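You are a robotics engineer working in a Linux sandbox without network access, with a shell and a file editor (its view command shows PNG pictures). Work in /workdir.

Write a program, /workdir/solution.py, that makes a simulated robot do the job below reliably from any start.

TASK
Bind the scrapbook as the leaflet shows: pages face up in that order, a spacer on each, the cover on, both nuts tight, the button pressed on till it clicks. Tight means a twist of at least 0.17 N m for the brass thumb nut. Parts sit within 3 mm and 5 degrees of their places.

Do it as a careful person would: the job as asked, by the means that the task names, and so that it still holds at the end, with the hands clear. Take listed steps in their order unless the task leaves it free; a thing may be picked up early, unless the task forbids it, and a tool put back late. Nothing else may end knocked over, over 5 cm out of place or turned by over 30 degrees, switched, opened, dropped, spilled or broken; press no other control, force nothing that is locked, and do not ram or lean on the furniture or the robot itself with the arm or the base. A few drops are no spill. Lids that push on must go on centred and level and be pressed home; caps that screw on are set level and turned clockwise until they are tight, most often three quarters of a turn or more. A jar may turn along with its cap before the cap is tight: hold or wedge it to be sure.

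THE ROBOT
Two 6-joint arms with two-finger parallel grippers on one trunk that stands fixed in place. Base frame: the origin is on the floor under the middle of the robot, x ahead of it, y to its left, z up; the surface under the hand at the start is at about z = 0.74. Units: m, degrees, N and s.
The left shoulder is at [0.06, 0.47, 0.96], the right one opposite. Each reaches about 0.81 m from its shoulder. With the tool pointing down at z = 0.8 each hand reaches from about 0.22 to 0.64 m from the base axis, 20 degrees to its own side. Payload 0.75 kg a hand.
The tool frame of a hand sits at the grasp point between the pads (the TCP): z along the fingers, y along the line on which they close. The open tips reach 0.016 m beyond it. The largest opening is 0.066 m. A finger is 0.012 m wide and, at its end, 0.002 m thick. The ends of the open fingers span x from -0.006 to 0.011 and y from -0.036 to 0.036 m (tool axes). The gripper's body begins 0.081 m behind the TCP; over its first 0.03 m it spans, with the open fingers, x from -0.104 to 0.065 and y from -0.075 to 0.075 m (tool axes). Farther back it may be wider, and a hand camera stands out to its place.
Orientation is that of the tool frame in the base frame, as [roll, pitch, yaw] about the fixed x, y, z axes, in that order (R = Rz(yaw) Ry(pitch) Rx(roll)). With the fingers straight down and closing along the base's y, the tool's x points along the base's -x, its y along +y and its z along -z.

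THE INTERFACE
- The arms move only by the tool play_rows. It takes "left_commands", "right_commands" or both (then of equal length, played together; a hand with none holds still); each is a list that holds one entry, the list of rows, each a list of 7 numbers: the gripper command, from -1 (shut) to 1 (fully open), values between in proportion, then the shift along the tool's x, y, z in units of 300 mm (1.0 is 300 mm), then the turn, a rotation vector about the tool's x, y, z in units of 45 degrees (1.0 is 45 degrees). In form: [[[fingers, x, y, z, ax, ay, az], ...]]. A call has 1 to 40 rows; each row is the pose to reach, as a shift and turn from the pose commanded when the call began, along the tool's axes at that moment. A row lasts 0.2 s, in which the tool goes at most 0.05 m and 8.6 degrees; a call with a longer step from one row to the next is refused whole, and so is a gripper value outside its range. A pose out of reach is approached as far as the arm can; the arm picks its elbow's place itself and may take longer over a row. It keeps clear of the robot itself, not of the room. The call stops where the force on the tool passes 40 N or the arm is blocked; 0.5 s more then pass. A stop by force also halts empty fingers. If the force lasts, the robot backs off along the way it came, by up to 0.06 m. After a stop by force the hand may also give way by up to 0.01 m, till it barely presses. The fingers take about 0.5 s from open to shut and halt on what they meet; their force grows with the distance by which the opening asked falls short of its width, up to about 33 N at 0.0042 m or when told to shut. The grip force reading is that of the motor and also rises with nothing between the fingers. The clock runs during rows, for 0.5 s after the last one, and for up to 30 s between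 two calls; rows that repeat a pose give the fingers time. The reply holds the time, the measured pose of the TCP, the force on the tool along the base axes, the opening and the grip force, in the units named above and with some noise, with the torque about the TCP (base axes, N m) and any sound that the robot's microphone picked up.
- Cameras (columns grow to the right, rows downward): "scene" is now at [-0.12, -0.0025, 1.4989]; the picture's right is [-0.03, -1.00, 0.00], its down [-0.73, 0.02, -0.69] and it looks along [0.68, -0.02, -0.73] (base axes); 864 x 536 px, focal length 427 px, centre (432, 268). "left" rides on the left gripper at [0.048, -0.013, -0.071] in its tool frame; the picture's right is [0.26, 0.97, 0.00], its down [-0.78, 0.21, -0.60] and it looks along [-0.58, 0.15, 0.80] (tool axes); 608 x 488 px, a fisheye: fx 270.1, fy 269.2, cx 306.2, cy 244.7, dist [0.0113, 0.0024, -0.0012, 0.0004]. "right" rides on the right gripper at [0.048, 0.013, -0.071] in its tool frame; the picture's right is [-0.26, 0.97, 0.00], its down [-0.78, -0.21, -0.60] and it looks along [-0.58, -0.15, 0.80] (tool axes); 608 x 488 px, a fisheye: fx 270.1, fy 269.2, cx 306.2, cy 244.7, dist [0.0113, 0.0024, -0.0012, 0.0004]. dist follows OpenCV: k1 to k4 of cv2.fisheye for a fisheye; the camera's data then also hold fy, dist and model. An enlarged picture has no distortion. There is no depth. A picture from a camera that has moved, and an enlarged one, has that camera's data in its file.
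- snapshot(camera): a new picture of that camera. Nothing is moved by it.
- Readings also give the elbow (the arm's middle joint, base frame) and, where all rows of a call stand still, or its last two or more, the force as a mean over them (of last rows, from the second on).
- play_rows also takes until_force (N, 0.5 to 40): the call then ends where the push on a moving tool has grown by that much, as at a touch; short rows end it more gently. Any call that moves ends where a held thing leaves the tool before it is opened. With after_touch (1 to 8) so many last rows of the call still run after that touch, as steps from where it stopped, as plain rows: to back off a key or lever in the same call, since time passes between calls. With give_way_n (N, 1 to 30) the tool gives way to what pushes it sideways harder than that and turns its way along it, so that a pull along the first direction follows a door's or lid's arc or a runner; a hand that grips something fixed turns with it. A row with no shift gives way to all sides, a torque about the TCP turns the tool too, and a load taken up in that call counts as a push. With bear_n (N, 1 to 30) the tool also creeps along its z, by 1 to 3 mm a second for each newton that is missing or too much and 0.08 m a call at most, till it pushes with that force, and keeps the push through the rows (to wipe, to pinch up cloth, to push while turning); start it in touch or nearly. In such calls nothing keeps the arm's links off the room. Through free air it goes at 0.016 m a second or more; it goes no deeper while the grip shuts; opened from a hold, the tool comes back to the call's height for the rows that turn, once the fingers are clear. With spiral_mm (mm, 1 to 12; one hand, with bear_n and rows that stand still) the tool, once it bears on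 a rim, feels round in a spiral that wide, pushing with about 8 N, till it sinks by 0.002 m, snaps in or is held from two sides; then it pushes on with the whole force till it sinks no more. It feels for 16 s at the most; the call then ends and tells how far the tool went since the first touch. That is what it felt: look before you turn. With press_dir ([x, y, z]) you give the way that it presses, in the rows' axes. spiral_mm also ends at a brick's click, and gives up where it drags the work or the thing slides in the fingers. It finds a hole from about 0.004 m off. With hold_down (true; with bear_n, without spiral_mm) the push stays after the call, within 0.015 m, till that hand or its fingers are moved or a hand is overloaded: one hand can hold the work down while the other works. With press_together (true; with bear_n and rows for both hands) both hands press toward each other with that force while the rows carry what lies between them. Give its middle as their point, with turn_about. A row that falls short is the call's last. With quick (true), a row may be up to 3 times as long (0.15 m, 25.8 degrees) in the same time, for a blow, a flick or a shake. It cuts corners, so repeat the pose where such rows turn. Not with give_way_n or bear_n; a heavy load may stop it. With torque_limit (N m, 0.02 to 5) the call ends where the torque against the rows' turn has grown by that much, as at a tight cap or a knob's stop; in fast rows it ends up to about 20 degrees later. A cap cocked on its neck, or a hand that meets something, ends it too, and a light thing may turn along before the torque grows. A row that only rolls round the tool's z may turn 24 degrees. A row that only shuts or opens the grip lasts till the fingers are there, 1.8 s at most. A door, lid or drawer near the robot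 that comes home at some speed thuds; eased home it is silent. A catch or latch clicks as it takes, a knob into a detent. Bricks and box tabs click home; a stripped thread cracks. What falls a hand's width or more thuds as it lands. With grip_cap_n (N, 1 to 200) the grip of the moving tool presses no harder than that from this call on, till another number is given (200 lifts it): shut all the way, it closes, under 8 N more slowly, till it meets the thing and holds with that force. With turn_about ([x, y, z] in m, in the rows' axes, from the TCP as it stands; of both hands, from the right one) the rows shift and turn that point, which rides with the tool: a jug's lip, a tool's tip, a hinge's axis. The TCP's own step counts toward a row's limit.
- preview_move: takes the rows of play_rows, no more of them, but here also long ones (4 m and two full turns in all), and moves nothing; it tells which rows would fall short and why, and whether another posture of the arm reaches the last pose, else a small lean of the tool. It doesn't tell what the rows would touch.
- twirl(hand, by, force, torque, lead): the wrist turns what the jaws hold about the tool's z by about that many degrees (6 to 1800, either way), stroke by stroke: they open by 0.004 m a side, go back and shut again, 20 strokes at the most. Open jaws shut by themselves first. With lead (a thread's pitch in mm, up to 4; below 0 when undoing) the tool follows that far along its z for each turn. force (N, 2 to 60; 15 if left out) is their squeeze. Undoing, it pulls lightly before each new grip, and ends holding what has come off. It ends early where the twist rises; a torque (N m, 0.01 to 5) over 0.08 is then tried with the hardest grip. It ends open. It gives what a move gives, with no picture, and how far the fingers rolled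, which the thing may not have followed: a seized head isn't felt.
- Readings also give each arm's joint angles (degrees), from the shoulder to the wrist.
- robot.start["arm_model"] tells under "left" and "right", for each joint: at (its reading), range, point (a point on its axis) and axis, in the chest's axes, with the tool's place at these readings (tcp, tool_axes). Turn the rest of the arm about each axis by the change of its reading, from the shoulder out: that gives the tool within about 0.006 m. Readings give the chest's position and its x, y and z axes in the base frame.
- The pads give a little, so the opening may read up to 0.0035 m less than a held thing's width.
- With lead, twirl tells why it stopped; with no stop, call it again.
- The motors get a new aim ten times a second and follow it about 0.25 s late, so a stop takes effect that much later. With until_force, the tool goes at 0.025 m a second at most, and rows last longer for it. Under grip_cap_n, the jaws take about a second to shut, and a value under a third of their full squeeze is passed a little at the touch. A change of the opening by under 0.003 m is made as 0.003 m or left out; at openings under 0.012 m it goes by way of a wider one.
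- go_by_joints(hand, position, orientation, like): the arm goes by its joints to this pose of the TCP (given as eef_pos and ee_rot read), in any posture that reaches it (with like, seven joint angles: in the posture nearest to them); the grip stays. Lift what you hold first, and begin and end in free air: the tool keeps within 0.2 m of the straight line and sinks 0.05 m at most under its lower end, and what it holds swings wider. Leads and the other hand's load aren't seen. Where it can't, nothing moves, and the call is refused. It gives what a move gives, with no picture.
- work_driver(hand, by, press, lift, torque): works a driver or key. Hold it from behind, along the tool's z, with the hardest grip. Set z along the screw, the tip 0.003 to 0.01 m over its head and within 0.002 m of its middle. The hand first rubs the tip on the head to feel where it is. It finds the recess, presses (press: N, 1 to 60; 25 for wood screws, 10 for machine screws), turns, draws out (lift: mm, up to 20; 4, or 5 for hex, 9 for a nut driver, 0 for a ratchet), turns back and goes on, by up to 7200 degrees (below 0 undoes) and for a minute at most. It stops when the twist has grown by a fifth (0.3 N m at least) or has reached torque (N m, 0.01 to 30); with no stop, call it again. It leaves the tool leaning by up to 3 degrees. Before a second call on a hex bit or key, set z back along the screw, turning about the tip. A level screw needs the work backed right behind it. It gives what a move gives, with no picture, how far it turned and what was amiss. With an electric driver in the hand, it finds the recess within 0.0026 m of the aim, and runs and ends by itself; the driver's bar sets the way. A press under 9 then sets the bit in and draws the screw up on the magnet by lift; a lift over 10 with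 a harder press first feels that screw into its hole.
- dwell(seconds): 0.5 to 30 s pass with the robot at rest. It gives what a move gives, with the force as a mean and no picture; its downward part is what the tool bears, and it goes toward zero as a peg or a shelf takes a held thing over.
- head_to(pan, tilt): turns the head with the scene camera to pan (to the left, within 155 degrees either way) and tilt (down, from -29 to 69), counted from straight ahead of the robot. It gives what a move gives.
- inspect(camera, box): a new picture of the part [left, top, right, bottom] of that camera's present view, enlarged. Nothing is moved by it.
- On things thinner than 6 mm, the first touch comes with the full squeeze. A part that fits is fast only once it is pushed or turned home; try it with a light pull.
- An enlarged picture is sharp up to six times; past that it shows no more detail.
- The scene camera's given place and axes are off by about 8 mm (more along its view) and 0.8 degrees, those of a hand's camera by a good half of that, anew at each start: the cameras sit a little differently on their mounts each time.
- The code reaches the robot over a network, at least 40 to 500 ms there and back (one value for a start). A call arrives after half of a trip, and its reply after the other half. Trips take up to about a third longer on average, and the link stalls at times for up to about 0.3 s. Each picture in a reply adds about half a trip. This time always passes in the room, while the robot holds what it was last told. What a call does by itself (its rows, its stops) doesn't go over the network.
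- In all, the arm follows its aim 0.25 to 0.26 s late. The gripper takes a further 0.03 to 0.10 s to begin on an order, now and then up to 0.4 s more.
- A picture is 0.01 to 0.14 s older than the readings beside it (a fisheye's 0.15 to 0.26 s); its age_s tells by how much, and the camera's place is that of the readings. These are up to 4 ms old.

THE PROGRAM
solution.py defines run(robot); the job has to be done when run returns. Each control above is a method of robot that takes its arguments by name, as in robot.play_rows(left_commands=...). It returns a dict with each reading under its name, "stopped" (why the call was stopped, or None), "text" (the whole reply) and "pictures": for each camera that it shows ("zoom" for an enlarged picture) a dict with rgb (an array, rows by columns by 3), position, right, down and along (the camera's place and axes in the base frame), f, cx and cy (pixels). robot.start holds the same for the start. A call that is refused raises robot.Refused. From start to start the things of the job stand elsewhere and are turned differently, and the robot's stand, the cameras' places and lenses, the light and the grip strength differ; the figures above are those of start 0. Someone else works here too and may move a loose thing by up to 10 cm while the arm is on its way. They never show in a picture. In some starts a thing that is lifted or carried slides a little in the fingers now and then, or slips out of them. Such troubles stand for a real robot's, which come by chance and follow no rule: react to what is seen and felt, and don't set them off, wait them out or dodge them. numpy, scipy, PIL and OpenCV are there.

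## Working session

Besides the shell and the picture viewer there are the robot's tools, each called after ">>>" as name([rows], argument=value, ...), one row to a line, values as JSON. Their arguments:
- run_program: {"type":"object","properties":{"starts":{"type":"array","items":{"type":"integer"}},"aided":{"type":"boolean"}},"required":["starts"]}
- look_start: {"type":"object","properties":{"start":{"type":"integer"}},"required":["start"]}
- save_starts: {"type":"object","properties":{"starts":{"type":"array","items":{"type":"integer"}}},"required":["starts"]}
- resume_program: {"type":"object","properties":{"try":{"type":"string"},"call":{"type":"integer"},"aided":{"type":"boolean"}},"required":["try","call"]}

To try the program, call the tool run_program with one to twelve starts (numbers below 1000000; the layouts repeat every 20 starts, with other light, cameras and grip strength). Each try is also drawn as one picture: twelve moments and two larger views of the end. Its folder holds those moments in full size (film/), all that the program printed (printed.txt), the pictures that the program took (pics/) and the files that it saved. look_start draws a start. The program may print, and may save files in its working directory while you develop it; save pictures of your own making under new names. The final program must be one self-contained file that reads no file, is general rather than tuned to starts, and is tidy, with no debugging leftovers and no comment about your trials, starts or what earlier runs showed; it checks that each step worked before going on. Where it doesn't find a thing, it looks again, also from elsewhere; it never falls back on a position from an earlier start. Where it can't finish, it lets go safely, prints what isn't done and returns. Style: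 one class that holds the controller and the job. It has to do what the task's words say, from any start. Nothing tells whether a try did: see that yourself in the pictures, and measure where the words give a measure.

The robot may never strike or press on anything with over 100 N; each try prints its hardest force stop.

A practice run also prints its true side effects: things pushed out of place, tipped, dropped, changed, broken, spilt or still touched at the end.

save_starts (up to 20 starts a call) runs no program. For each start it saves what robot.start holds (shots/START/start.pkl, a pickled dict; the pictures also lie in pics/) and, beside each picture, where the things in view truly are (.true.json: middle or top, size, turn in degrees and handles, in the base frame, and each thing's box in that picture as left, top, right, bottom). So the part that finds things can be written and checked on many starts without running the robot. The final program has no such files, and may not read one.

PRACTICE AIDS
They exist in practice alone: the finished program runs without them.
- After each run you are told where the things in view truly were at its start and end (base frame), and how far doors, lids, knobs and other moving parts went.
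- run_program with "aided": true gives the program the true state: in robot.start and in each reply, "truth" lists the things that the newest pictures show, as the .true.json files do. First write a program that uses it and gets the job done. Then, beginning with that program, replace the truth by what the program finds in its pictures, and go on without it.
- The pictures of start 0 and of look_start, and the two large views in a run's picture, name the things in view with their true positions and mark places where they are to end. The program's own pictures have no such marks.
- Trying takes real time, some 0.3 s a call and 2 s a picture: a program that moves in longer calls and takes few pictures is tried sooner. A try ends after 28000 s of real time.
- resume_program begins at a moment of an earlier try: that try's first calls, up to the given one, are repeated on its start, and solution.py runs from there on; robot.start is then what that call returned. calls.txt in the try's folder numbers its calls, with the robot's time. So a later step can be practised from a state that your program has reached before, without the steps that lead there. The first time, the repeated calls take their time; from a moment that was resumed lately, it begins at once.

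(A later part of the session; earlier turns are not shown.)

```bash
cd /workdir; cat src/40_job.py
```

```text
    # ------------------------------------------------------------ taking and laying down

    def boxes(self, but=None):
        """What a hand or a part must keep clear of. The board and the table are set a little lower than they are."""
        def standing(x, y, size, height):
            return self.book @ pose((x, y, height / 2 - 0.003)), (*size, height + 0.004)
        parts = [(kind, at) for kind, poses in self.parts.items() for at in poses if at is not but]
        parts += [(kind, self.book @ seat) for kind, seat in self.fitted]
        sheets = [at for kind, at in parts if kind in SHEETS] + [self.book @ pose((0, 0, self.face))] * (self.face > 0)
        boxes = [STAND, (pose((0.5, 0, TABLE_TOP - 0.053)), (1, 2, 0.1)), (self.board @ pose((0, 0, -0.0085)), BOARD),
                 standing(0, 0, RAILS, 0.001), standing(0, 0, SHEET[:2], self.face)]
        boxes += [standing(SPINE, y, (0.01, 0.01), POST_TOP) for y in (-HOLE_OFFSET, HOLE_OFFSET)]
        boxes += [(self.board @ pose((*peg, 0.004)), (0.005, 0.005, 0.008)) for peg in PEGS]
        return boxes + [box_of(*part) for part in parts] + [(at @ DECORATION[0], DECORATION[1]) for at in sheets]

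    def sight(self, view, kind, at):
        """The pose of a part that should lie about there, or None."""
        near = {'spacer': spread_of(2.5, 2, 1.5, 2)} | dict.fromkeys(ROUND, spread_of(3, 0.7, 0.7, 0))
        found = fit(view, MODELS[kind], at, near.get(kind, spread_of(2.5, 1.5, 1, 2)))
        if found.share < 0.75 or tilt_of(at) > 6 * DEG:
            guesses = [at @ pose(turn=(roll * DEG, 0, 0)) for roll in ((0, -12, 12) if kind == 'spacer' else (0,))]
            other = best_fit(view, MODELS[kind], guesses, spread_of(4, 5, 7, 3 * (kind not in ROUND)), 100)
            found = other if other.share > max(0.7, found.share + 0.06) else found
        self.trace('sight', view, kind, at, found)
        return found.at if found.share > 0.6 and found.count > 30 else None

    def come_over(self, arm, goal):
        """Brings the open hand to a little above the goal, with the other hand out of the way."""
        self.park(self.right if arm is self.left else self.left)
        arm.opening = OPEN
        self.travel(arm, shifted(goal, z=0.065), hold=0)

    def reach_for(self, grasp, kind, at):
        """Brings the open fingers down round the part, checking its place on the way. Gives its pose, or None."""
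        arm = grasp.arm
        self.come_over(arm, at @ grasp.grip)
        for _ in range(4):
            planned = at @ grasp.grip
            off = self.settle(arm, shifted(planned, z=0.028), within=0.001 if kind == 'nut' else 0.0015)
            self.play((arm, []), hold=0)
            at = self.sight(self.hand_view(arm), kind, at)
            if at is None:
                return None
            at = levelled(at)
            change = twist_of(inverse(planned) @ at @ grasp.grip)
            if off < 0.003 and np.linalg.norm(change[:2]) < 0.002 and np.linalg.norm(change[3:]) < 2.5 * DEG:
                self.set_grip(arm, grasp.opening)
                short = self.lower(arm, at @ grasp.grip)
                self.trace('lowered', arm, at @ grasp.grip)
                if short < 0.003:
                    return at
                self.let_go(arm, grasp.opening)
                break
        return None

    def take(self, grasp, kind, listed):
        """Picks the part up. False where it is not there or did not come along."""
        arm, at = grasp.arm, self.reach_for(grasp, kind, listed)
        if at is None:
            return False
        held = inverse(self.tool(arm)) @ at
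        self.set_grip(arm, 0)
        if -0.006 < arm.gap - WIDTHS[kind] < 0.004:
            self.play((arm, [(shifted(arm.aim, z=0.03), 0.01)]), hold=0)
            if arm.gap > EMPTY:
                self.parts[kind] = [other for other in self.parts[kind] if other is not listed]
                arm.load = Record(kind=kind, held=shifted(held, y=-(held @ grasp.grip)[1, 3]), source=at)
                return True
        self.trace('missed', kind, arm.gap * 1e3)
        self.let_go(arm, grasp.opening)
        return False

    def let_go(self, arm, opening):
        arm.load = None
        self.set_grip(arm, opening)
        self.play((arm, [(shifted(arm.aim, z=0.03), 0.01), (shifted(arm.aim, z=0.06), 0.02)]), hold=0)

    def check_load(self, arm):
        """Looks how the part sits in the hand now. False if it has slipped out."""
        if self.slipped(arm):
            self.trace('LOST', arm.load.kind, self.tool(arm)[:3, 3] * 1e3)
            arm.load = None
            return False
        view, tool, load = self.hand_view(arm), self.tool(arm), arm.load
        free = (1, 1, 1, 0.4, 0.4, 0) if load.kind in ROUND else 1
        near, far = (fit(view, MODELS[load.kind], tool @ load.held, spread * free, 80)
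                     for spread in (spread_of(1.5, 0.8, 0.7, 1.2), spread_of(4, 4, 6, 6)))
        found = far if far.share > near.share + 0.08 else near
        self.trace('held' if found is near else 'SLID', view, load.kind, tool @ load.held, found)
        if found.share > 0.65 and found.count > 25:
            load.held = inverse(tool) @ found.at
        return True

    @staticmethod
    def carrying(arm, at):
        """The tool pose that puts the held part there, and the point in the tool frame that has to be exact."""
        return at @ inverse(arm.load.held), carry(arm.load.held, HOLES[arm.load.kind])

    def free_place(self, grasp, kind, listed, anywhere, shun=None):
        """Where the part can be laid with that grasp so that the left hand gets it best, or None.

        A place that the left hand does not reach counts only if it may go anywhere. A sheet may go on free risers.
        """
        size, rest = BOXES[kind][0], rest_for(kind, grasp.grip)
        level = [flat((x, y, 0), yaw * DEG) @ rest for x in np.arange(-0.12, 0.121, 0.01)
                 for y in np.arange(-0.39, 0.391, 0.01) for yaw in range(0, 360, 30)]
        raised = [flat(riser[:3, 3], yaw * DEG) for riser in self.risers for yaw in range(0, 360, 30) if kind in SHEETS]
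        places = self.board @ np.array(level + raised)
        if shun is not None:
            places = places[np.linalg.norm(places[:, :2, 3] - shun, axis=1) > ROOM]
        cost = strain(grasp.arm, places @ grasp.grip)
        places, cost = places[cost < np.inf], cost[cost < np.inf]
        taking = np.min([strain(self.left, places @ grip) + price + HOP * (not final)
                         for final in (True, False) for grip, price in grasps(kind, final)], axis=0)
        cost += 3 * stretch(self.left, places) + np.minimum(taking, 2 if anywhere else np.inf)
        margin = {'spacer': (0.012, 0.03), 'nut': (0.03, 0.03), 'button': (0.03, 0.03)}.get(kind, (0.012, 0.012))
        outline, hand = grid(*np.add(size[:2], margin), count=21), carry(grasp.grip, hand_points(WIDTHS[kind] + 0.01))
        boxes = self.boxes(but=listed)
        risers = [(self.board @ riser @ pose((0, 0, -0.008)), RISERS) for riser in self.risers]
        for at in places[np.argsort(cost)[:np.isfinite(cost).sum()]]:
            below = carry(flat((*at[:2, 3], BOARD_TOP + 0.001), yaw_of(at)), outline)
            on_risers = at[2, 3] > BOARD_TOP + rest[2, 3] + 0.003
            if (over(self.board, BOARD, corners_of(box_of(kind, at)), 0.012).all()
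                    and clearance(below, boxes[3:] + risers * (not on_risers)) > 0 and clearance(carry(at, hand), boxes) > 0.002):
                return at
        return None

    def lay_down(self, arm, at):
        """Lays the held part at that place. False if it was lost on the way."""
        kind = arm.load.kind
        self.travel(arm, self.carrying(arm, shifted(at, z=0.065))[0])
        if not self.check_load(arm):
            return False
        self.settle(arm, *self.carrying(arm, shifted(at, z=0.028)), within=0.002)
        self.lower(arm, *self.carrying(arm, shifted(at, z=0.001)))
        self.trace('laid', arm, *self.carrying(arm, shifted(at, z=0.001)))
        kept = not self.slipped(arm)
        self.let_go(arm, WIDTHS[kind] + 0.01)
        self.parts[kind].append(at)
        return kept

    def put_back(self, arm):
        """Lays down what the hand holds, if anything: on a free place or else where it came from."""
        if arm.load:
            place = self.free_place(Record(arm=arm, grip=inverse(arm.load.held)), arm.load.kind, None, True)
            self.lay_down(arm, arm.load.source if place is None else place)

    def choose(self, kind, poses, seats=()):
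        """The best grasp on one of these parts, counting the hops that it leaves to do, and that part's pose."""
        setting = min((price + 2 * strain(self.left, seat @ grip) for grip, price in grasps(kind, True) for seat in seats), default=0)
        ways = [(self.left, seats, -setting)] * bool(seats) + [(self.left, (), HOP), (self.right, (), 2 * HOP)]
        choices = [(best_grasp(arm, kind, at, self.boxes(but=at), targets), at, hops) for at in poses for arm, targets, hops in ways]
        self.trace('choose', kind, np.array([choice[0].cost for choice in choices]))
        return min(choices, key=lambda choice: choice[0].cost + choice[2] - 20 * choice[1][1, 3])[:2]

    def topple(self, at):
        """Takes a spacer that stands on edge by its top, tilts it towards the board's middle and lets it fall flat."""
        way = at[:3, 2] * (1, 1, 0) * np.sign(at[:3, 2] @ (self.board - at)[:3, 3])
        above = flat(at[:3, 3] + (0, 0, 0.004), np.arctan2(at[1, 0], at[0, 0]))
        grasp = min((best_grasp(arm, 'spacer', above, self.boxes(but=at)) for arm in self.arms.values()), key=lambda grasp: grasp.cost)
        if grasp.cost == np.inf:
            return
        grasp.grip = inverse(at) @ above @ grasp.grip
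        arm, at = grasp.arm, self.reach_for(grasp, 'spacer', at)
        if at is not None:
            self.set_grip(arm, 0)
            foot = at[:3, 3] - (0, 0, SPACER[1] / 2)
            tilted = pose(foot + (0, 0, 0.004), np.cross((0, 0, 1), way) * 35 * DEG) @ pose(-foot) @ self.tool(arm)
            self.play((arm, [(shifted(arm.aim, z=0.025), 0.01), (self.aim_for(arm, shifted(tilted, z=0.025)), 0.01)]))
            self.lower(arm, tilted)
            self.trace('tilted', arm, tilted)
            self.let_go(arm, 0.022)

    def improve(self, kind, at, anywhere=False):
        """Lays a part that lies too far or awkwardly somewhere better. False where the parts must be sought anew.

        Where there is no grasp on it or no room for it, the small part that is most in the way goes first.
        """
        if kind == 'spacer' and tilt_of(at) > 60 * DEG:
            self.topple(at)
            return False
        spot = PASSING if self.choose(kind, [at])[0].cost < np.inf else at[:2, 3]
        others = [(np.linalg.norm(other[:2, 3] - spot), name, other) for name, other in self.small_parts() if other is not at]
        moves = [(kind, at, anywhere or tilt_of(at) > UPSET, None)]
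        moves += [(name, other, True, spot) for distance, name, other in sorted(others, key=lambda other: other[0]) if distance < ROOM]
        for kind, at, anywhere, shun in moves:
            grasp = self.choose(kind, [at])[0]
            place = self.free_place(grasp, kind, at, anywhere, shun) if grasp.cost < np.inf else None
            if place is not None:
                self.trace('hop', kind, grasp.arm.hand, at[:3, 3] * 1e3, place[:3, 3] * 1e3)
                return self.take(grasp, kind, at) and self.lay_down(grasp.arm, place) and tilt_of(place) < DEG
        return False

    def small_parts(self):
        return [(kind, at) for kind in ('spacer', *ROUND) for at in self.parts[kind]]

    def fallen(self, kind):
        """The loose parts of that kind that lie on the book or against it."""
        body = grid(*BOXES[kind][0][:2])
        return [at for at in self.parts[kind] if over(self.book, SHEET, carry(at, body), 0.015).any()]

    def fetch(self, kind, seats):
        """Gets a part into the left hand, fit for one of the seats; a fallen one first. Gives that seat."""
        for _ in range(12):
            if not self.parts[kind]:
                self.seek(kind)
            grasp, at = self.choose(kind, self.fallen(kind) or self.parts[kind], seats)
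            if grasp.seats and grasp.cost < np.inf:
                if self.take(grasp, kind, at):
                    return min(seats, key=lambda seat: strain(self.left, seat @ grasp.grip))
            elif self.improve(kind, at):
                continue
            self.survey()
        raise Unfinished(f'the {NAMES[kind]} could not be picked up')

    # ------------------------------------------------------------ the board

    def touch_end(self, arm):
        """Brings the shut fingers, their flat backs upright, down beside the board's end. Gives their pose in touch."""
        boxes, gap = self.boxes()[3:], 0.008
        tools = [self.board @ hand_down((x, arm.side * (BOARD[1] / 2 + gap), 0.005 - BOARD[2]), -arm.side * np.pi / 2, 10 * DEG)
                 @ pose((0, 0, -TIP)) for x in sorted(np.arange(-0.1, 0.11, 0.005), key=abs)]
        tool = max(tools, key=lambda tool: min(0.015, clearance(carry(tool, hand_points(0)), boxes)))
        arm.opening = 0
        self.travel(arm, shifted(tool, z=0.07), hold=0)
        for away in (0, 0.005, 0.010):
            self.settle(arm, shifted(tool, y=arm.side * away, z=0.035), within=0.002)
            if self.lower(arm, shifted(tool, y=arm.side * away)) < 0.003:
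                return shifted(tool, y=-arm.side * gap)
            self.play((arm, [(shifted(arm.aim, z=0.05), 0.02)]), hold=0)
        raise Unfinished('the fingers do not get down beside the board')

    def leave_end(self, arm):
        slack = self.aim_at(arm, arm.q)
        away = shifted(slack, y=arm.side * 0.012)
        self.play((arm, [(slack, 0.01), (away, 0.006), (shifted(away, z=0.08), 0.02)]), hold=0)

    def loaded_aim(self, arm, goal, stride):
        """The aim for a stride towards the goal under the present load, which keeps the joints off their aims."""
        shift, turn = self.miss(arm, goal, (0, 0, TIP))
        tip = carry(self.tool(arm), (0, 0, TIP))
        ahead = pose(tip + np.clip(shift * (0.7, 1, 0.4), -stride, stride), 0.5 * turn) @ pose(-tip) @ self.tool(arm)
        return chain(arm, readings_for(arm, ahead, arm.q) + solve(arm, arm.aim, arm.q) - arm.q)[0]

    def push_board(self, distance):
        """Pushes the board along y with the hand at the end that it moves away from."""
        arm = self.right if distance > 0 else self.left
        goal = shifted(self.touch_end(arm), y=distance)
        for _ in range(int(abs(distance) / 0.02) + 8):
            if self.miss(arm, goal, (0, 0, TIP))[0][1] * np.sign(distance) < 0.004:
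                break
            self.play((arm, [(self.loaded_aim(arm, goal, 0.025), 0.005)]), hold=0)
            self.trace('push', arm, goal, (0, 0, TIP))
        self.leave_end(arm)

    def draw_board(self, distance):
        """Moves the board along x, pinched by its ends between the two hands. Pushing forward, they tend to sink."""
        arms = self.left, self.right
        goals = [shifted(self.touch_end(arm), x=distance) for arm in arms]
        for stride in range(int(abs(distance) / 0.015) + 8):
            misses = [self.miss(arm, goal, (0, 0, TIP))[0] for arm, goal in zip(arms, goals)]
            if max(miss[0] * np.sign(distance) for miss in misses) < 0.005:
                break
            paths = []
            for arm, miss in zip(arms, misses):
                pinch = -arm.side * 0.03 - (arm.aim[1, 3] - self.aim_at(arm, arm.q)[1, 3])
                pinched = shifted(arm.aim, y=pinch)
                rise = np.clip(miss[2] - 0.001, -0.003, 0.003) + 0.005 * (stride == 0 and distance > 0)
                paths.append((arm, [(pinched, 0.005), (shifted(pinched, x=np.clip(miss[0], -0.018, 0.018), z=rise), 0.003)]))
            self.play(*paths, hold=0)
            for arm, goal in zip(arms, goals):
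                self.trace('draw', arm, goal, (0, 0, TIP))
        self.play(*[(arm, [(self.aim_at(arm, arm.q), 0.006)]) for arm in arms], hold=0)
        for arm in arms:
            self.leave_end(arm)

    def slide_board(self, axis, place):
        """Slides the board, with all that lies on it, along x or y till its middle is about there."""
        for _ in range(3):
            distance = place - self.board[axis, 3]
            if abs(distance) < (0.015, 0.025)[axis]:
                break
            (self.draw_board, self.push_board)[axis](distance)
            self.book = None
            self.survey()

    def gather(self):
        """Lays what lies beside the board or on its very edge further in, so that it comes along with the board."""
        for _ in range(10):
            astray = [(self.choose(kind, [at])[0].cost if tilt_of(at) < 25 * DEG else np.inf, kind, at)
                      for kind, at in self.small_parts() if not over(self.board, np.subtract(BOARD, (0.024, 0.05, 0)), at[:3, 3])]
            if not astray:
                break
            cost, kind, at = min(astray, key=lambda part: part[0])
            if cost == np.inf and 0 < -BOARD[0] / 2 - (inverse(self.board) @ at)[0, 3] < 0.025:
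                self.slide_board(0, self.board[0, 3] + 0.03)
            elif not self.improve(kind, at, anywhere=True):
                self.survey()

    # ------------------------------------------------------------ the stack

    def measure_book(self):
        """The book's pose, from looks at its posts and its top sheet with the left hand's camera; None if it is not seen."""
        arm, found, posts = self.left, [], pose((SPINE, 0, (self.stack + POST_TOP) / 2))
        model = np.vstack([posts_model(self.stack + 0.001), prism(oblong(*SHEET[:2]), self.face, self.face, 0.006, foot=False)])
        arm.opening = OPEN
        for x, y, lean in BOOK_LOOKOUTS:
            self.travel(arm, self.book @ hand_down((x, y, POST_TOP + 0.045), np.pi / 2, lean * DEG))
            view = self.hand_view(arm)
            seen = fit(view, model, self.book, spread_of(2, 1, 0.3, 1), 100)
            if seen.share < 0.8:
                guesses = [self.book @ pose(shift) for shift in grid(0.024, 0.024, count=3)]
                other = best_fit(view, model, guesses, spread_of(5, 2, 1.5, 3), 100)
                seen = other if other.share > seen.share + 0.08 else seen
            self.trace('posts', view, model, self.book, seen)
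            if seen.share > 0.7:
                found.append(twist_of(inverse(self.book @ posts) @ seen.at @ posts))
        return self.book @ posts @ step(np.median(found, axis=0) * (1, 1, 1, 0, 0, 1)) @ inverse(posts) if len(found) > 1 else None

    def locate_book(self):
        book = self.measure_book()
        if book is None:
            raise Unfinished('the back cover with its posts is not to be seen')
        self.book = book

    def take_stock(self):
        """After a mishap, finds the loose parts anew and, if none lies on the book, looks whether that has been moved."""
        self.survey()
        book = None if any(map(self.fallen, self.parts)) else self.measure_book()
        if book is not None and np.linalg.norm(carry(book, HOLES['cover']) - carry(self.book, HOLES['cover'])) > 0.0025:
            self.trace('book moved', twist_of(inverse(self.book) @ book) * 1e3)
            self.book = book

    def hover(self, at):
        """Settles the part in the left hand at that pose, however it sits in the fingers. False if it is lost."""
        arm = self.left
        self.travel(arm, self.carrying(arm, shifted(at, z=0.035))[0])
        for attempt in range(4):
            before = self.carrying(arm, at)[1]
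            if not self.check_load(arm):
                return False
            if attempt and np.linalg.norm((self.carrying(arm, at)[1] - before)[:2]) < 0.0007:
                break
            self.settle(arm, *self.carrying(arm, at), within=0.0006)
            self.trace('settled', arm, *self.carrying(arm, at))
            self.play((arm, []), hold=0)
        return True

    def slip_over(self, tips, depth):
        """Lowers the held part by that depth over the pins, whose tips it meets at the given pose. False if it won't go."""
        arm = self.left
        for x, y in SEARCH:
            aimed = shifted(tips, x, y)
            if not self.hover(shifted(aimed, z=0.010)):
                break
            self.lower(arm, *self.carrying(arm, shifted(aimed, z=0.002)))
            goal, holes = self.carrying(arm, shifted(aimed, z=-depth))
            self.trace('at tips', arm, goal, holes)
            short = self.lower(arm, goal, holes, stride=0.005, play=0.0005)
            self.trace('threaded', arm, goal, holes)
            if not self.check_load(arm):
                break
            if short < 0.003 and abs((self.tool(arm)[:3, :3] @ (self.carrying(arm, aimed)[1] - holes))[2]) < 0.003:
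                return True
            self.play((arm, [(shifted(arm.aim, z=0.03), 0.005)]), hold=0)
        return False

    def in_place(self, kind, at):
        """Whether the left hand's camera shows the part at that pose on the book."""
        arm = self.left
        arm.opening = OPEN
        for x, lean in ((0.0, 0), (-0.03, 15)):
            self.travel(arm, hand_down((at[0, 3] + x, at[1, 3], TRAVEL), 0, lean * DEG))
            view = self.hand_view(arm)
            found = self.sight(view, kind, at)
            if (found is not None and has_colour(balanced(view, self.board, 1), kind, found)
                    and np.linalg.norm(carry(found, HOLES[kind]) - carry(at, HOLES[kind])) < 0.004
                    and np.linalg.norm(twist_of(inverse(at) @ found)[3:]) < 5 * DEG):
                return True
        return False

    def bring(self, kind, seats, pins):
        """Gets a part onto pins that stand that high over its seats in the book's frame. Gives the seat that it is over.

        The hand still holds it then, unless it has slipped out and fallen into place.
        """
        arm = self.left
        for _ in range(6):
            seat = self.fetch(kind, [self.book @ seat for seat in seats])
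            if self.slip_over(shifted(seat, z=pins), min(0.009, pins - PERCH[kind])):
                return seat
            if not arm.load and self.in_place(kind, shifted(seat, z=PERCH[kind])):
                return seat
            self.put_back(arm)
            self.take_stock()
        raise Unfinished(f'the {NAMES[kind]} does not go on')

    def thread(self, kind, seats):
        """Leaves a part on the posts, as far down as it goes by itself, and makes sure that it is there."""
        arm = self.left
        for _ in range(3):
            rest = shifted(self.bring(kind, seats, POST_TOP - self.stack), z=PERCH[kind])
            if not arm.load:
                return
            self.lower(arm, *self.carrying(arm, shifted(rest, z=0.001)), play=0.001)
            self.trace('seated', arm, *self.carrying(arm, shifted(rest, z=0.001)))
            self.let_go(arm, WIDTHS[kind] + 0.012)
            if self.in_place(kind, rest):
                return
            self.take_stock()
        raise Unfinished(f'the {NAMES[kind]} does not stay on the posts')

    def add_sheet(self, name):
        self.thread(name, [pose((0, 0, self.stack + SHEET[2]))])
        self.stack = self.face = self.stack + SHEET[2]
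        self.fitted = []
        self.wanted[name] -= 1

    def add_spacer(self):
        seats = [flat((SPINE, 0, self.stack + SPACER[2] / 2), yaw) for yaw in (-np.pi / 2, np.pi / 2)]
        self.thread('spacer', seats)
        self.stack += SPACER[2]
        self.fitted = [('spacer', seats[0])]
        self.wanted['spacer'] -= 1
```

```bash
cd /workdir; cat src/30_control.py src/45_finish.py src/50_run.py
```

```text
# ---------------------------------------------------------------- the controller and the job

# Openings: the widest, one that is clear of a nut, and one under which the hand is empty.
OPEN, LOOSE, EMPTY = 0.066, 0.034, 0.004
TRAVEL = 0.905
# What is seen beyond this x is a picture on the leaflet.
LEAFLET = 0.70
PARK = (0.30, 0.47, 1.05)
# The board's middle during the work (x from the shoulders on), and how far it may be drawn towards the robot for that.
WORKPLACE, LEEWAY = (0.375, 0.15), 0.045
# Where the hands look at the board from to calibrate: x, y (to the hand's own side), z, yaw and lean.
LOOKOUTS = [(0.38, 0.27, 0.97, 0, 0), (0.42, 0.34, 0.89, 0, 0), (0.46, 0.28, 0.88, 0, 25), (0.43, 0.22, 0.88, 80, 0),
            (0.40, 0.22, 0.88, -10, -10), (0.43, 0.22, 0.88, -100, 0), (0.42, 0.12, 0.89, 0, 0),
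            (0.42, 0.06, 0.89, -35, 22), (0.33, 0.05, 0.89, 20, 0)]
# Where the left hand looks at the book from: x and y in the book's frame, and lean.
BOOK_LOOKOUTS = [(0.0, -0.015, 12), (-0.03, 0.0, 12), (-0.06, -0.02, 20), (-0.06, 0.0, 12), (-0.09, -0.01, 0)]
# Half a stroke of the wrist on a nut, the twist aimed at and the least that counts as tight.
ROLL, FIRM, TIGHT = 165 * DEG, 0.30, 0.21
# How far above its seat a part stays that has yet to be screwed or pressed on.
PERCH = dict.fromkeys(NAMES, 0.0) | {'nut': 0.006, 'button': 0.002}
# How far the fingers reach down a nut's side, and by how much the joints' friction holds a lowered tool above its aim.
BITE, SLACK = 0.008, 0.0035
# Jaws that slip on the knurl get their full hold once in so many steps.
FACET = 10
SEARCH = np.array([(0, 0), (0, 0), (0, 1.5), (0, -1.5), (1.5, 0), (-1.5, 0)]) * MM


class Scrapbook:
    def __init__(self, robot):
        self.robot = robot
        self.arms = {hand: new_arm(robot.start, hand) for hand in HANDS}
        self.left, self.right = self.arms['left'], self.arms['right']
        self.heard = ''
        self.note(robot.start)
        for arm in self.arms.values():
            arm.aim = arm.read
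        self.scene = self.board = self.book = self.home = None
        self.parts, self.risers, self.order, self.faults = {}, [], (), []
        # In the book's frame: the height of the stack and of its top sheet, and the small parts fitted on that sheet.
        self.stack, self.face, self.fitted = 0.001, 0.0, []
        self.wanted = dict.fromkeys(SHEETS, 1) | {'spacer': len(PAGES), 'nut': 2, 'button': 1}

    def trace(self, *details):
        pass

    # ------------------------------------------------------------ moving

    def note(self, reply):
        self.reply = reply
        self.heard += str(reply.get('heard', ''))
        for hand, arm in self.arms.items():
            arm.read = read_pose(reply, hand)
            arm.q = solve(arm, arm.read, np.radians(reply[hand + '_joint angles'])[JOINTS])
            arm.gap = reply[hand + '_finger_gap']
            arm.force = np.array(reply.get(hand + '_mean force', reply[hand + '_wrist_force']))

    def play(self, *paths, hold=3, **options):
        """Plays (arm, legs) paths together; a leg is an aim and the longest step to it. False if it was stopped."""
        tracks = []
        for arm, legs in paths:
            track = [arm.aim]
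            for aim, pace in legs:
                change = twist_of(inverse(track[-1]) @ aim)
                swing = (20 if np.abs(change[:5]).max() < 1e-9 else 8) * DEG
                count = int(np.ceil(max(np.linalg.norm(change[:3]) / pace, np.linalg.norm(change[3:]) / swing) - 1e-6))
                track += [between(track[-1], aim, (k + 1) / count) for k in range(count)]
            tracks.append(track[1:] or track)
        length = max(map(len, tracks)) + hold
        tracks = [track + track[-1:] * (length - len(track)) for track in tracks]
        for first in range(0, length, 40):
            rows = {arm.hand + '_commands': [[[2 * arm.opening / OPEN - 1, *map(float, twist_of(inverse(arm.aim) @ aim) / ROW)]
                                              for aim in track[first:first + 40]]]
                    for (arm, _), track in zip(paths, tracks)}
            self.note(self.robot.play_rows(**rows, **options))
            for (arm, _), track in zip(paths, tracks):
                arm.aim = track[first:first + 40][-1]
            behind = np.array([twist_of(inverse(arm.read) @ arm.aim) for arm, _ in paths])
            if self.reply['stopped'] or (np.linalg.norm(behind.reshape(-1, 2, 3), axis=2) > (0.08, 15 * DEG)).any():
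                self.trace('behind', self.reply['text'][-250:].replace('\n', ' '))
                for arm, _ in paths:
                    arm.aim = arm.read
                return False
        return True

    @staticmethod
    def aim_at(arm, q):
        """The command with which the arm, coming from above, rests at about these readings."""
        return chain(arm, q + arm.lag)[0]

    def aim_for(self, arm, goal):
        return self.aim_at(arm, posture_for(arm, goal))

    @staticmethod
    def tool(arm):
        return true_tool(arm, arm.q)

    @staticmethod
    def slipped(arm):
        return arm.load is not None and arm.gap < EMPTY

    def way_to(self, arm, goal):
        """Legs that rise clear of everything on the board, cross over and come down to the goal."""
        q = posture_for(arm, goal)
        aim = self.aim_at(arm, q)
        start = shifted(arm.aim, z=max(0, TRAVEL - self.tool(arm)[2, 3]))
        end = shifted(aim, z=max(0, TRAVEL - goal[2, 3]))
        legs = [(start, 0.02), (end, 0.04), (aim, 0.03)]
        if abs(q[5] - arm.q[5]) > 90 * DEG:
            legs.insert(1, (pose((start + end)[:3, 3] / 2, chain(arm, (q + arm.q) / 2)[0][:3, :3]), 0.04))
        return legs

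    def travel(self, arm, goal, hold=3):
        if not any(self.play((arm, self.way_to(arm, goal)), hold=hold) for _ in range(3)):
            raise Unfinished(f'the {arm.hand} hand is held up on its way')

    def park(self, *arms):
        paths = [(arm, self.way_to(arm, hand_down(np.multiply(PARK, (1, arm.side, 1))))) for arm in arms
                 if np.linalg.norm(arm.read[:3, 3] - np.multiply(PARK, (1, arm.side, 1))) > 0.06]
        if paths:
            self.play(*paths)

    def miss(self, arm, goal, point):
        """By how much the point (tool frame) and the tool's axes are off the goal, in the base frame."""
        tool = self.tool(arm)
        return carry(goal, point) - carry(tool, point), twist_of(pose(turn=goal[:3, :3] @ tool[:3, :3].T))[3:]

    def settle(self, arm, goal, point=(0, 0, 0), within=0.0008, rounds=7):
        """Brings the tool to a goal in free air. The joints stick, so it comes in the same way anew after each correction."""
        aim = self.aim_for(arm, goal)
        outward = np.r_[goal[:2, 3] - arm.base[:2, 3], 0]
        outward /= np.linalg.norm(outward)
        start = 0.004 * outward + 0.007 * arm.side * np.cross((0, 0, 1), outward) + (0, 0, 0.035)
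        for attempt in range(rounds):
            self.play((arm, [(shifted(aim, *start), 0.03), (shifted(aim, z=0.015), 0.012), (aim, 0.006)]), hold=2)
            shift, turn = self.miss(arm, goal, point)
            square = np.linalg.norm(turn) < (0.6 + 0.1 * attempt) * DEG
            if self.slipped(arm) or square and np.linalg.norm(shift[:2]) < within and abs(shift[2]) < 0.003:
                break
            pivot = carry(aim, point)
            turn = np.zeros(3) if square else turn
            aim = pose(pivot + shift * (1 if attempt < 2 else 0.6), turn) @ pose(-pivot) @ aim
        arm.lag = solve(arm, arm.aim, arm.q) - arm.q
        return np.linalg.norm(shift[:2])

    def lower(self, arm, goal, point=(0, 0, 0), stride=0.015, play=0.0):
        """Goes down to a goal right under the tool, steering sideways. Gives the height that it could not go."""
        stalled = 0
        for _ in range(14):
            shift = self.miss(arm, goal, point)[0]
            if shift[2] > -0.0005 or stalled > 0.008 or self.slipped(arm):
                break
            down = max(shift[2] * (0.8 if shift[2] < -0.004 else 1), -stride)
            steer = np.clip(0.5 * (shift[:2] - np.clip(shift[:2], -play, play)), -0.0015, 0.0015)
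            if not self.play((arm, [(shifted(arm.aim, *steer, down), 0.004)]), hold=1):
                break
            stalled = max(0, stalled - down - (self.miss(arm, goal, point)[0][2] - shift[2]))
        return -self.miss(arm, goal, point)[0][2]

    def set_grip(self, arm, opening, **options):
        arm.opening = min(opening, OPEN)
        self.play((arm, []), hold=3, **options)

    # ------------------------------------------------------------ looking

    def hand_view(self, arm):
        picture = self.robot.snapshot(camera=arm.hand)['pictures'][arm.hand]
        view = new_view(picture, true_camera(arm, arm.q))
        hide_fingers(view, self.tool(arm), arm.gap)
        return view

    def scene_view(self):
        """The work area, pieced together from enlarged pictures of the head's camera."""
        corners = project(self.scene, np.array([(x, y, BOARD_TOP) for x in (0.21, 0.68) for y in (-0.62, 0.68)]))
        height, width = self.scene.clear.shape
        tile = np.array([width // 3, height // 3])
        low, high = np.maximum(corners.min(axis=0), 0), np.minimum(corners.max(axis=0), (width, height))
        counts = np.ceil((high - low) / tile - 0.1).astype(int).clip(1, 3)
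        low = np.clip((low + high - counts * tile) // 2, 0, (width, height) - counts * tile).astype(int)
        tiles = [[self.robot.inspect(camera='scene', box=[*map(int, corner), *map(int, corner + tile)])['pictures']['zoom']
                  for corner in (low + tile * (column, row) for column in range(counts[0]))] for row in range(counts[1])]
        rgb = np.vstack([np.hstack([picture['rgb'] for picture in row]) for row in tiles])
        return new_view(tiles[0][0], self.scene.frame, rgb)

    def aim_head(self):
        self.note(self.robot.head_to(pan=0, tilt=48))
        picture = self.robot.snapshot(camera='scene')['pictures']['scene']
        self.scene = new_view(picture, camera_pose(picture))

    def survey(self):
        """Finds the board and the parts. The first time, the level board also sets the head's camera right."""
        self.park(self.left, self.right)
        view = self.scene_view()
        board = find_board(view)
        if board is None:
            raise Unfinished('the project board is not to be seen')
        if self.board is None:
            eye = view.frame[:3, 3]
            righting = pose(eye, flat((0, 0, 0), yaw_of(board))[:3, :3] @ board[:3, :3].T) @ pose(-eye)
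            righting = shifted(righting, z=BOARD_TOP - (righting @ board)[2, 3])
            view.frame = self.scene.frame = righting @ view.frame
            board = righting @ board
        self.board = flat((*moved_to_height(view, board[:3, 3], BOARD_TOP)[:2], BOARD_TOP), yaw_of(board))
        self.book = self.board @ FRAME if self.book is None else self.book
        self.parts = self.parts_in(view)
        self.trace('survey', view)
        return view

    def is_fitted(self, view, kind, at):
        """Whether the part seen there is in line of sight with a fitted one. Its distance cannot be told so well."""
        middles = [box_of(name, self.book @ seat)[0][:3, 3] for name, seat in self.fitted if name == kind]
        return any(np.linalg.norm(moved_to_height(view, box_of(kind, at)[0][:3, 3], middle[2]) - middle) < 0.012 for middle in middles)

    def parts_in(self, view):
        """The loose parts in a view. While some are missing, it is searched again as if the light had another cast."""
        surfaces = [(self.board, BOARD), (self.book @ pose((0, 0, self.face)), SHEET),
                    (self.book @ pose((SPINE, 0, self.stack)), SPACER[1::-1])]
        tips = self.book @ pose((SPINE, 0, POST_TOP)), (0.008, 0.02)
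        parts = {kind: [] for kind in self.wanted}
        for cast in CASTS:
            if any(len(parts[kind]) < count for kind, count in self.wanted.items()):
                for kind, poses in find_parts(balanced(view, self.board, cast), surfaces, tips).items():
                    loose = [levelled(upright(at) if kind == 'spacer' else at) for at in poses
                             if at[0, 3] < LEAFLET and not self.is_fitted(view, kind, at)]
                    parts[kind] = max(parts[kind], loose[:self.wanted[kind]], key=len)
        return parts

    def seek(self, kind):
        """Looks for a part that is not listed: with the head's camera anew, then with the hands' all along the board."""
        self.survey()
        for arm, y in [(arm, y) for arm in self.arms.values() for y in (0.42, 0.26, 0.10)]:
            if self.parts[kind]:
                break
            self.come_over(arm, hand_down((0.42, y * arm.side, 0.88)))
            self.play((arm, []))
            view = self.hand_view(arm)
            self.parts[kind] = self.parts_in(view)[kind]
            self.trace('survey', view)
        if not self.parts[kind]:
            raise Unfinished(f'the {NAMES[kind]} is not to be seen')

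    def read_leaflet(self, view):
        """The order of the pages, from an enlarged picture of the leaflet that stands behind the board."""
        gain, size = wood_gain(view, self.board), np.array(self.scene.clear.shape[::-1])
        for y, z in ((0, 0.13), (0, 0.18), (-0.18, 0.13), (0.18, 0.13), (-0.36, 0.13), (0.36, 0.13)):
            middle = project(self.scene, carry(self.board, [(0.33, y, z)]))[0]
            corner = np.clip(middle - size / 6, 0, size - size // 3).astype(int)
            picture = self.robot.inspect(camera='scene', box=[*map(int, corner), *map(int, corner + size // 3)])['pictures']['zoom']
            leaflet = new_view(picture, self.scene.frame)
            hide(leaflet, corners_of((self.board, (*BOARD[:2], 0.05))))
            orders = [order_in(leaflet.rgb * leaflet.clear[..., None] * gain * cast, picture['f']) for cast in CASTS]
            self.trace('leaflet', [order and ''.join(page[0] for page in order) for order in orders])
            if any(orders):
                return max(filter(None, orders), key=orders.count)
        raise Unfinished('the leaflet is not to be read')

    def calibrate_arms(self):
        """Learns where each tool and its camera truly are, from pictures of the things that the survey found."""
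        marks = [('board', self.board)] + [(kind, flat(at[:3, 3] * (1, 1, 0) + (0, 0, height), yaw_of(at)))
                                           for kind, height in RESTING.items() for at in self.parts[kind]
                                           if tilt_of(at) < 3 * DEG and abs(at[2, 3] - height) < 0.004]
        for arm in self.arms.values():
            for x, y, z, yaw, lean in LOOKOUTS:
                self.travel(arm, hand_down((x, y * arm.side, z), yaw * arm.side * DEG, lean * DEG))
                arm.sightings += sightings_in(self.hand_view(arm), arm, marks)
                if arm.sightings:
                    arm.residue = calibrate(arm, marks)
            self.park(arm)

    # ------------------------------------------------------------ the nuts and the button

    def straddle(self, seat, pad, depth=BITE):
        """Brings the left hand's fingers round the part in that seat, that far from the wrist's axis and down its side."""
        arm = self.left
        heading = np.arctan2(*(seat[:2, 3] - arm.base[:2, 3])[::-1])
        goal = hand_down(seat[:3, 3] + (0, 0, TIP - depth), heading + 30 * DEG) @ pose((-pad, 0, 0))
        self.come_over(arm, goal)
        arm.opening = LOOSE
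        self.settle(arm, shifted(goal, z=0.028))
        self.lower(arm, goal)
        self.play((arm, [(shifted(arm.aim, z=SLACK), 0.004)]), hold=0)
        self.trace('straddle', arm, goal)

    def sag(self, seat):
        """By how much the left hand's fingers are too low for a nut in that seat."""
        return seat[2, 3] + TIP - BITE - self.tool(self.left)[2, 3]

    def run_down(self, seat):
        """Spins the nut between the fingers down its thread, stroke by stroke, till it bears on the cover.

        The fingers stay off the cover, as they would press the stack together.
        """
        arm, parts = self.left, np.linspace(0, 1, 15)
        self.straddle(seat, NUT_PAD)
        for stroke in range(10):
            turn, rise = min(arm.q[5] + ROLL, 2 * ROLL), np.clip(0.7 * self.sag(seat), -0.001, 0.0025) * (stroke > 0)
            forth = [(0, 0.002 - rise, turn * part) for part in (0, *parts, 1)]
            back = [(LOOSE, -rise, turn - 2 * ROLL * part) for part in parts]
            rows = [[2 * opening / OPEN - 1, *map(float, np.array([0, 0, push, 0, 0, roll]) / ROW)] for opening, push, roll in forth + back]
            self.note(self.robot.play_rows(left_commands=[rows], torque_limit=0.15))
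            self.trace('stroke', self.tool(arm)[:3, 3] * 1e3, arm.q[5] / DEG, arm.force, arm.gap * 1e3)
            arm.aim = arm.read if self.reply['stopped'] else arm.aim @ pose((0, 0, -rise), (0, 0, turn - 2 * ROLL))
            if self.reply['stopped']:
                break
        self.let_go(arm, LOOSE)

    def tighten(self, seat):
        """Turns the nut in that seat on in small steps, till the twist is firm or the jaws have had their full hold.

        True if it is tight then. The wrist's own friction is measured first, with the jaws open.
        """
        arm, pad = self.left, pose((PAD / 2, 0, 0))

        def twist_after(turn):
            self.play((arm, [(arm.aim @ turn, 1)]), hold=1)
            return -np.dot(self.reply['left_moment'], arm.read[:3, 2])
        self.straddle(seat, 0.75 * PAD)
        friction = np.mean([twist_after(pose((0, 0, -np.clip(self.sag(seat), 0, 0.002)), (0, 0, 3 * DEG))) for _ in range(3)])
        self.set_grip(arm, 0)
        if arm.gap < NUT[0] - 0.006:
            self.let_go(arm, LOOSE)
            raise Unfinished('a nut is no longer where it was put')
        twists = [0.0]
        while len(twists) <= FACET and twists[-1] < FIRM:
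            twists.append(twist_after(pad @ pose(turn=(0, 0, 4 * DEG)) @ inverse(pad)) - friction)
        self.trace('tighten', friction * 1e3, np.array(twists) * 1e3, 'sag', self.sag(seat) * 1e3)
        self.let_go(arm, LOOSE)
        return twists[-1] >= FIRM or sorted(twists)[-2] > TIGHT

    def screw_down(self, seat):
        for _ in range(5):
            self.run_down(seat)
            if self.tighten(seat):
                break

    def screw_on(self):
        """Screws a nut onto each post. As each presses the stack together under the other, both are tried till they hold."""
        for y in (-HOLE_OFFSET, HOLE_OFFSET):
            seat = pose((SPINE, y, self.stack + NUT[1]))
            self.thread('nut', turned(seat))
            self.fitted.append(('nut', seat))
            self.wanted['nut'] -= 1
            self.screw_down(self.book @ seat)
        seats = [self.book @ seat for _, seat in self.fitted]
        for _ in range(4):
            slack = [seat for seat in seats if not self.tighten(seat)]
            if not slack:
                break
            for seat in slack:
                self.screw_down(seat)
        else:
            self.faults.append('the nuts do not stay tight')
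        if not all(self.in_place('nut', seat) for seat in seats):
            self.faults.append('a nut is not seen to sit on the cover')

    def find_stud(self):
        """The pose of the stud's top. The cover has some play on the posts."""
        arm, cover = self.left, self.book @ pose((0, 0, self.stack))
        self.come_over(arm, hand_down(carry(cover, STUD) - (0, 0, 0.025)))
        self.play((arm, []))
        view = self.hand_view(arm)
        found = fit(view, MODELS['cover'], cover, spread_of(1.5, 1, 0.5, 1))
        self.trace('sight', view, 'cover', cover, found)
        stud = (found.at if found.share > 0.55 else cover) @ pose(STUD)
        found = fit(view, MODELS['stud'], stud, spread_of(0.7, 0.3, 0.1, 0), 100)
        self.trace('sight', view, 'stud', stud, found)
        return pose((found.at if found.share > 0.55 else stud)[:3, 3])

    def clicked(self):
        return 'snap' in self.heard or 'click' in self.heard

    def press_down(self):
        """Presses straight down with the left hand till something clicks, or as hard as is safe."""
        arm, start = self.left, self.tool(self.left)
        for _ in range(20):
            steer = np.clip(0.7 * self.miss(arm, start, (0, 0, TIP))[0][:2], -0.0015, 0.0015)
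            if self.clicked() or arm.force[2] > 33 or not self.play((arm, [(shifted(arm.aim, *steer, -0.003), 0.003)]), hold=1):
                break
            self.trace('press', arm, start, (0, 0, TIP))
        self.play((arm, [(self.aim_at(arm, arm.q), 0.006)]), hold=0)

    def press_button(self):
        """Sets the button on its stud and presses it home. One that does not click is taken off and set anew."""
        arm, self.heard = self.left, ''
        for _ in range(3):
            self.put_back(arm)
            seat = inverse(self.book) @ shifted(self.find_stud(), z=BUTTON[1] - STUD[2])
            seat = self.bring('button', turned(seat), STUD[2])
            if not arm.load:
                self.straddle(seat, PAD, 0.005)
                self.set_grip(arm, 0)
            self.press_down()
            if self.clicked() or not arm.load:
                break
        self.let_go(arm, BUTTON[0] + 0.010)
        self.wanted['button'] -= 1
        if not self.clicked():
            self.faults.append('the button does not click')
        elif not self.in_place('button', seat):
            self.faults.append('the button clicked but is not seen to sit on the cover')

    # ------------------------------------------------------------ the job

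    def prepare(self):
        """Looks everything over and slides the board to where the left hand reaches the posts from straight above."""
        self.park(self.left, self.right)
        self.aim_head()
        view = self.survey()
        self.home = self.board[:2, 3].copy()
        self.order = self.read_leaflet(view)
        self.risers = [inverse(self.board) @ at for name in SHEETS for at in self.parts[name]]
        self.calibrate_arms()
        self.gather()
        self.slide_board(0, max(self.home[0] - LEEWAY, shoulder(self.left)[0] + WORKPLACE[0]))
        self.slide_board(1, WORKPLACE[1])
        self.locate_book()

    def assemble(self):
        for page in self.order:
            self.add_sheet(page)
            self.add_spacer()
        self.add_sheet('cover')
        self.screw_on()
        self.press_button()

    def clear_up(self):
        """Lays down what a hand still holds and slides the board back to where it was."""
        for arm in self.arms.values():
            self.put_back(arm)
        if self.home is not None:
            self.park(self.left, self.right)
            for axis in (1, 0):
                self.slide_board(axis, self.home[axis])

    def attempt(self, *stages):
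        try:
            for stage in stages:
                stage()
        except (Unfinished, self.robot.Refused) as trouble:
            self.faults.append(str(trouble))

    def bind(self):
        self.attempt(self.prepare, self.assemble)
        self.attempt(self.clear_up)
        self.attempt(lambda: self.park(self.left, self.right))
        missing = [f'{count} {NAMES[kind]}' for kind, count in self.wanted.items() if count]
        self.faults += ['not fitted: ' + ', '.join(missing)] * bool(missing)
        print('Not done: ' + '; '.join(self.faults) + '.' if self.faults else 'The scrapbook is bound.')


def run(robot):
    Scrapbook(robot).bind()
```

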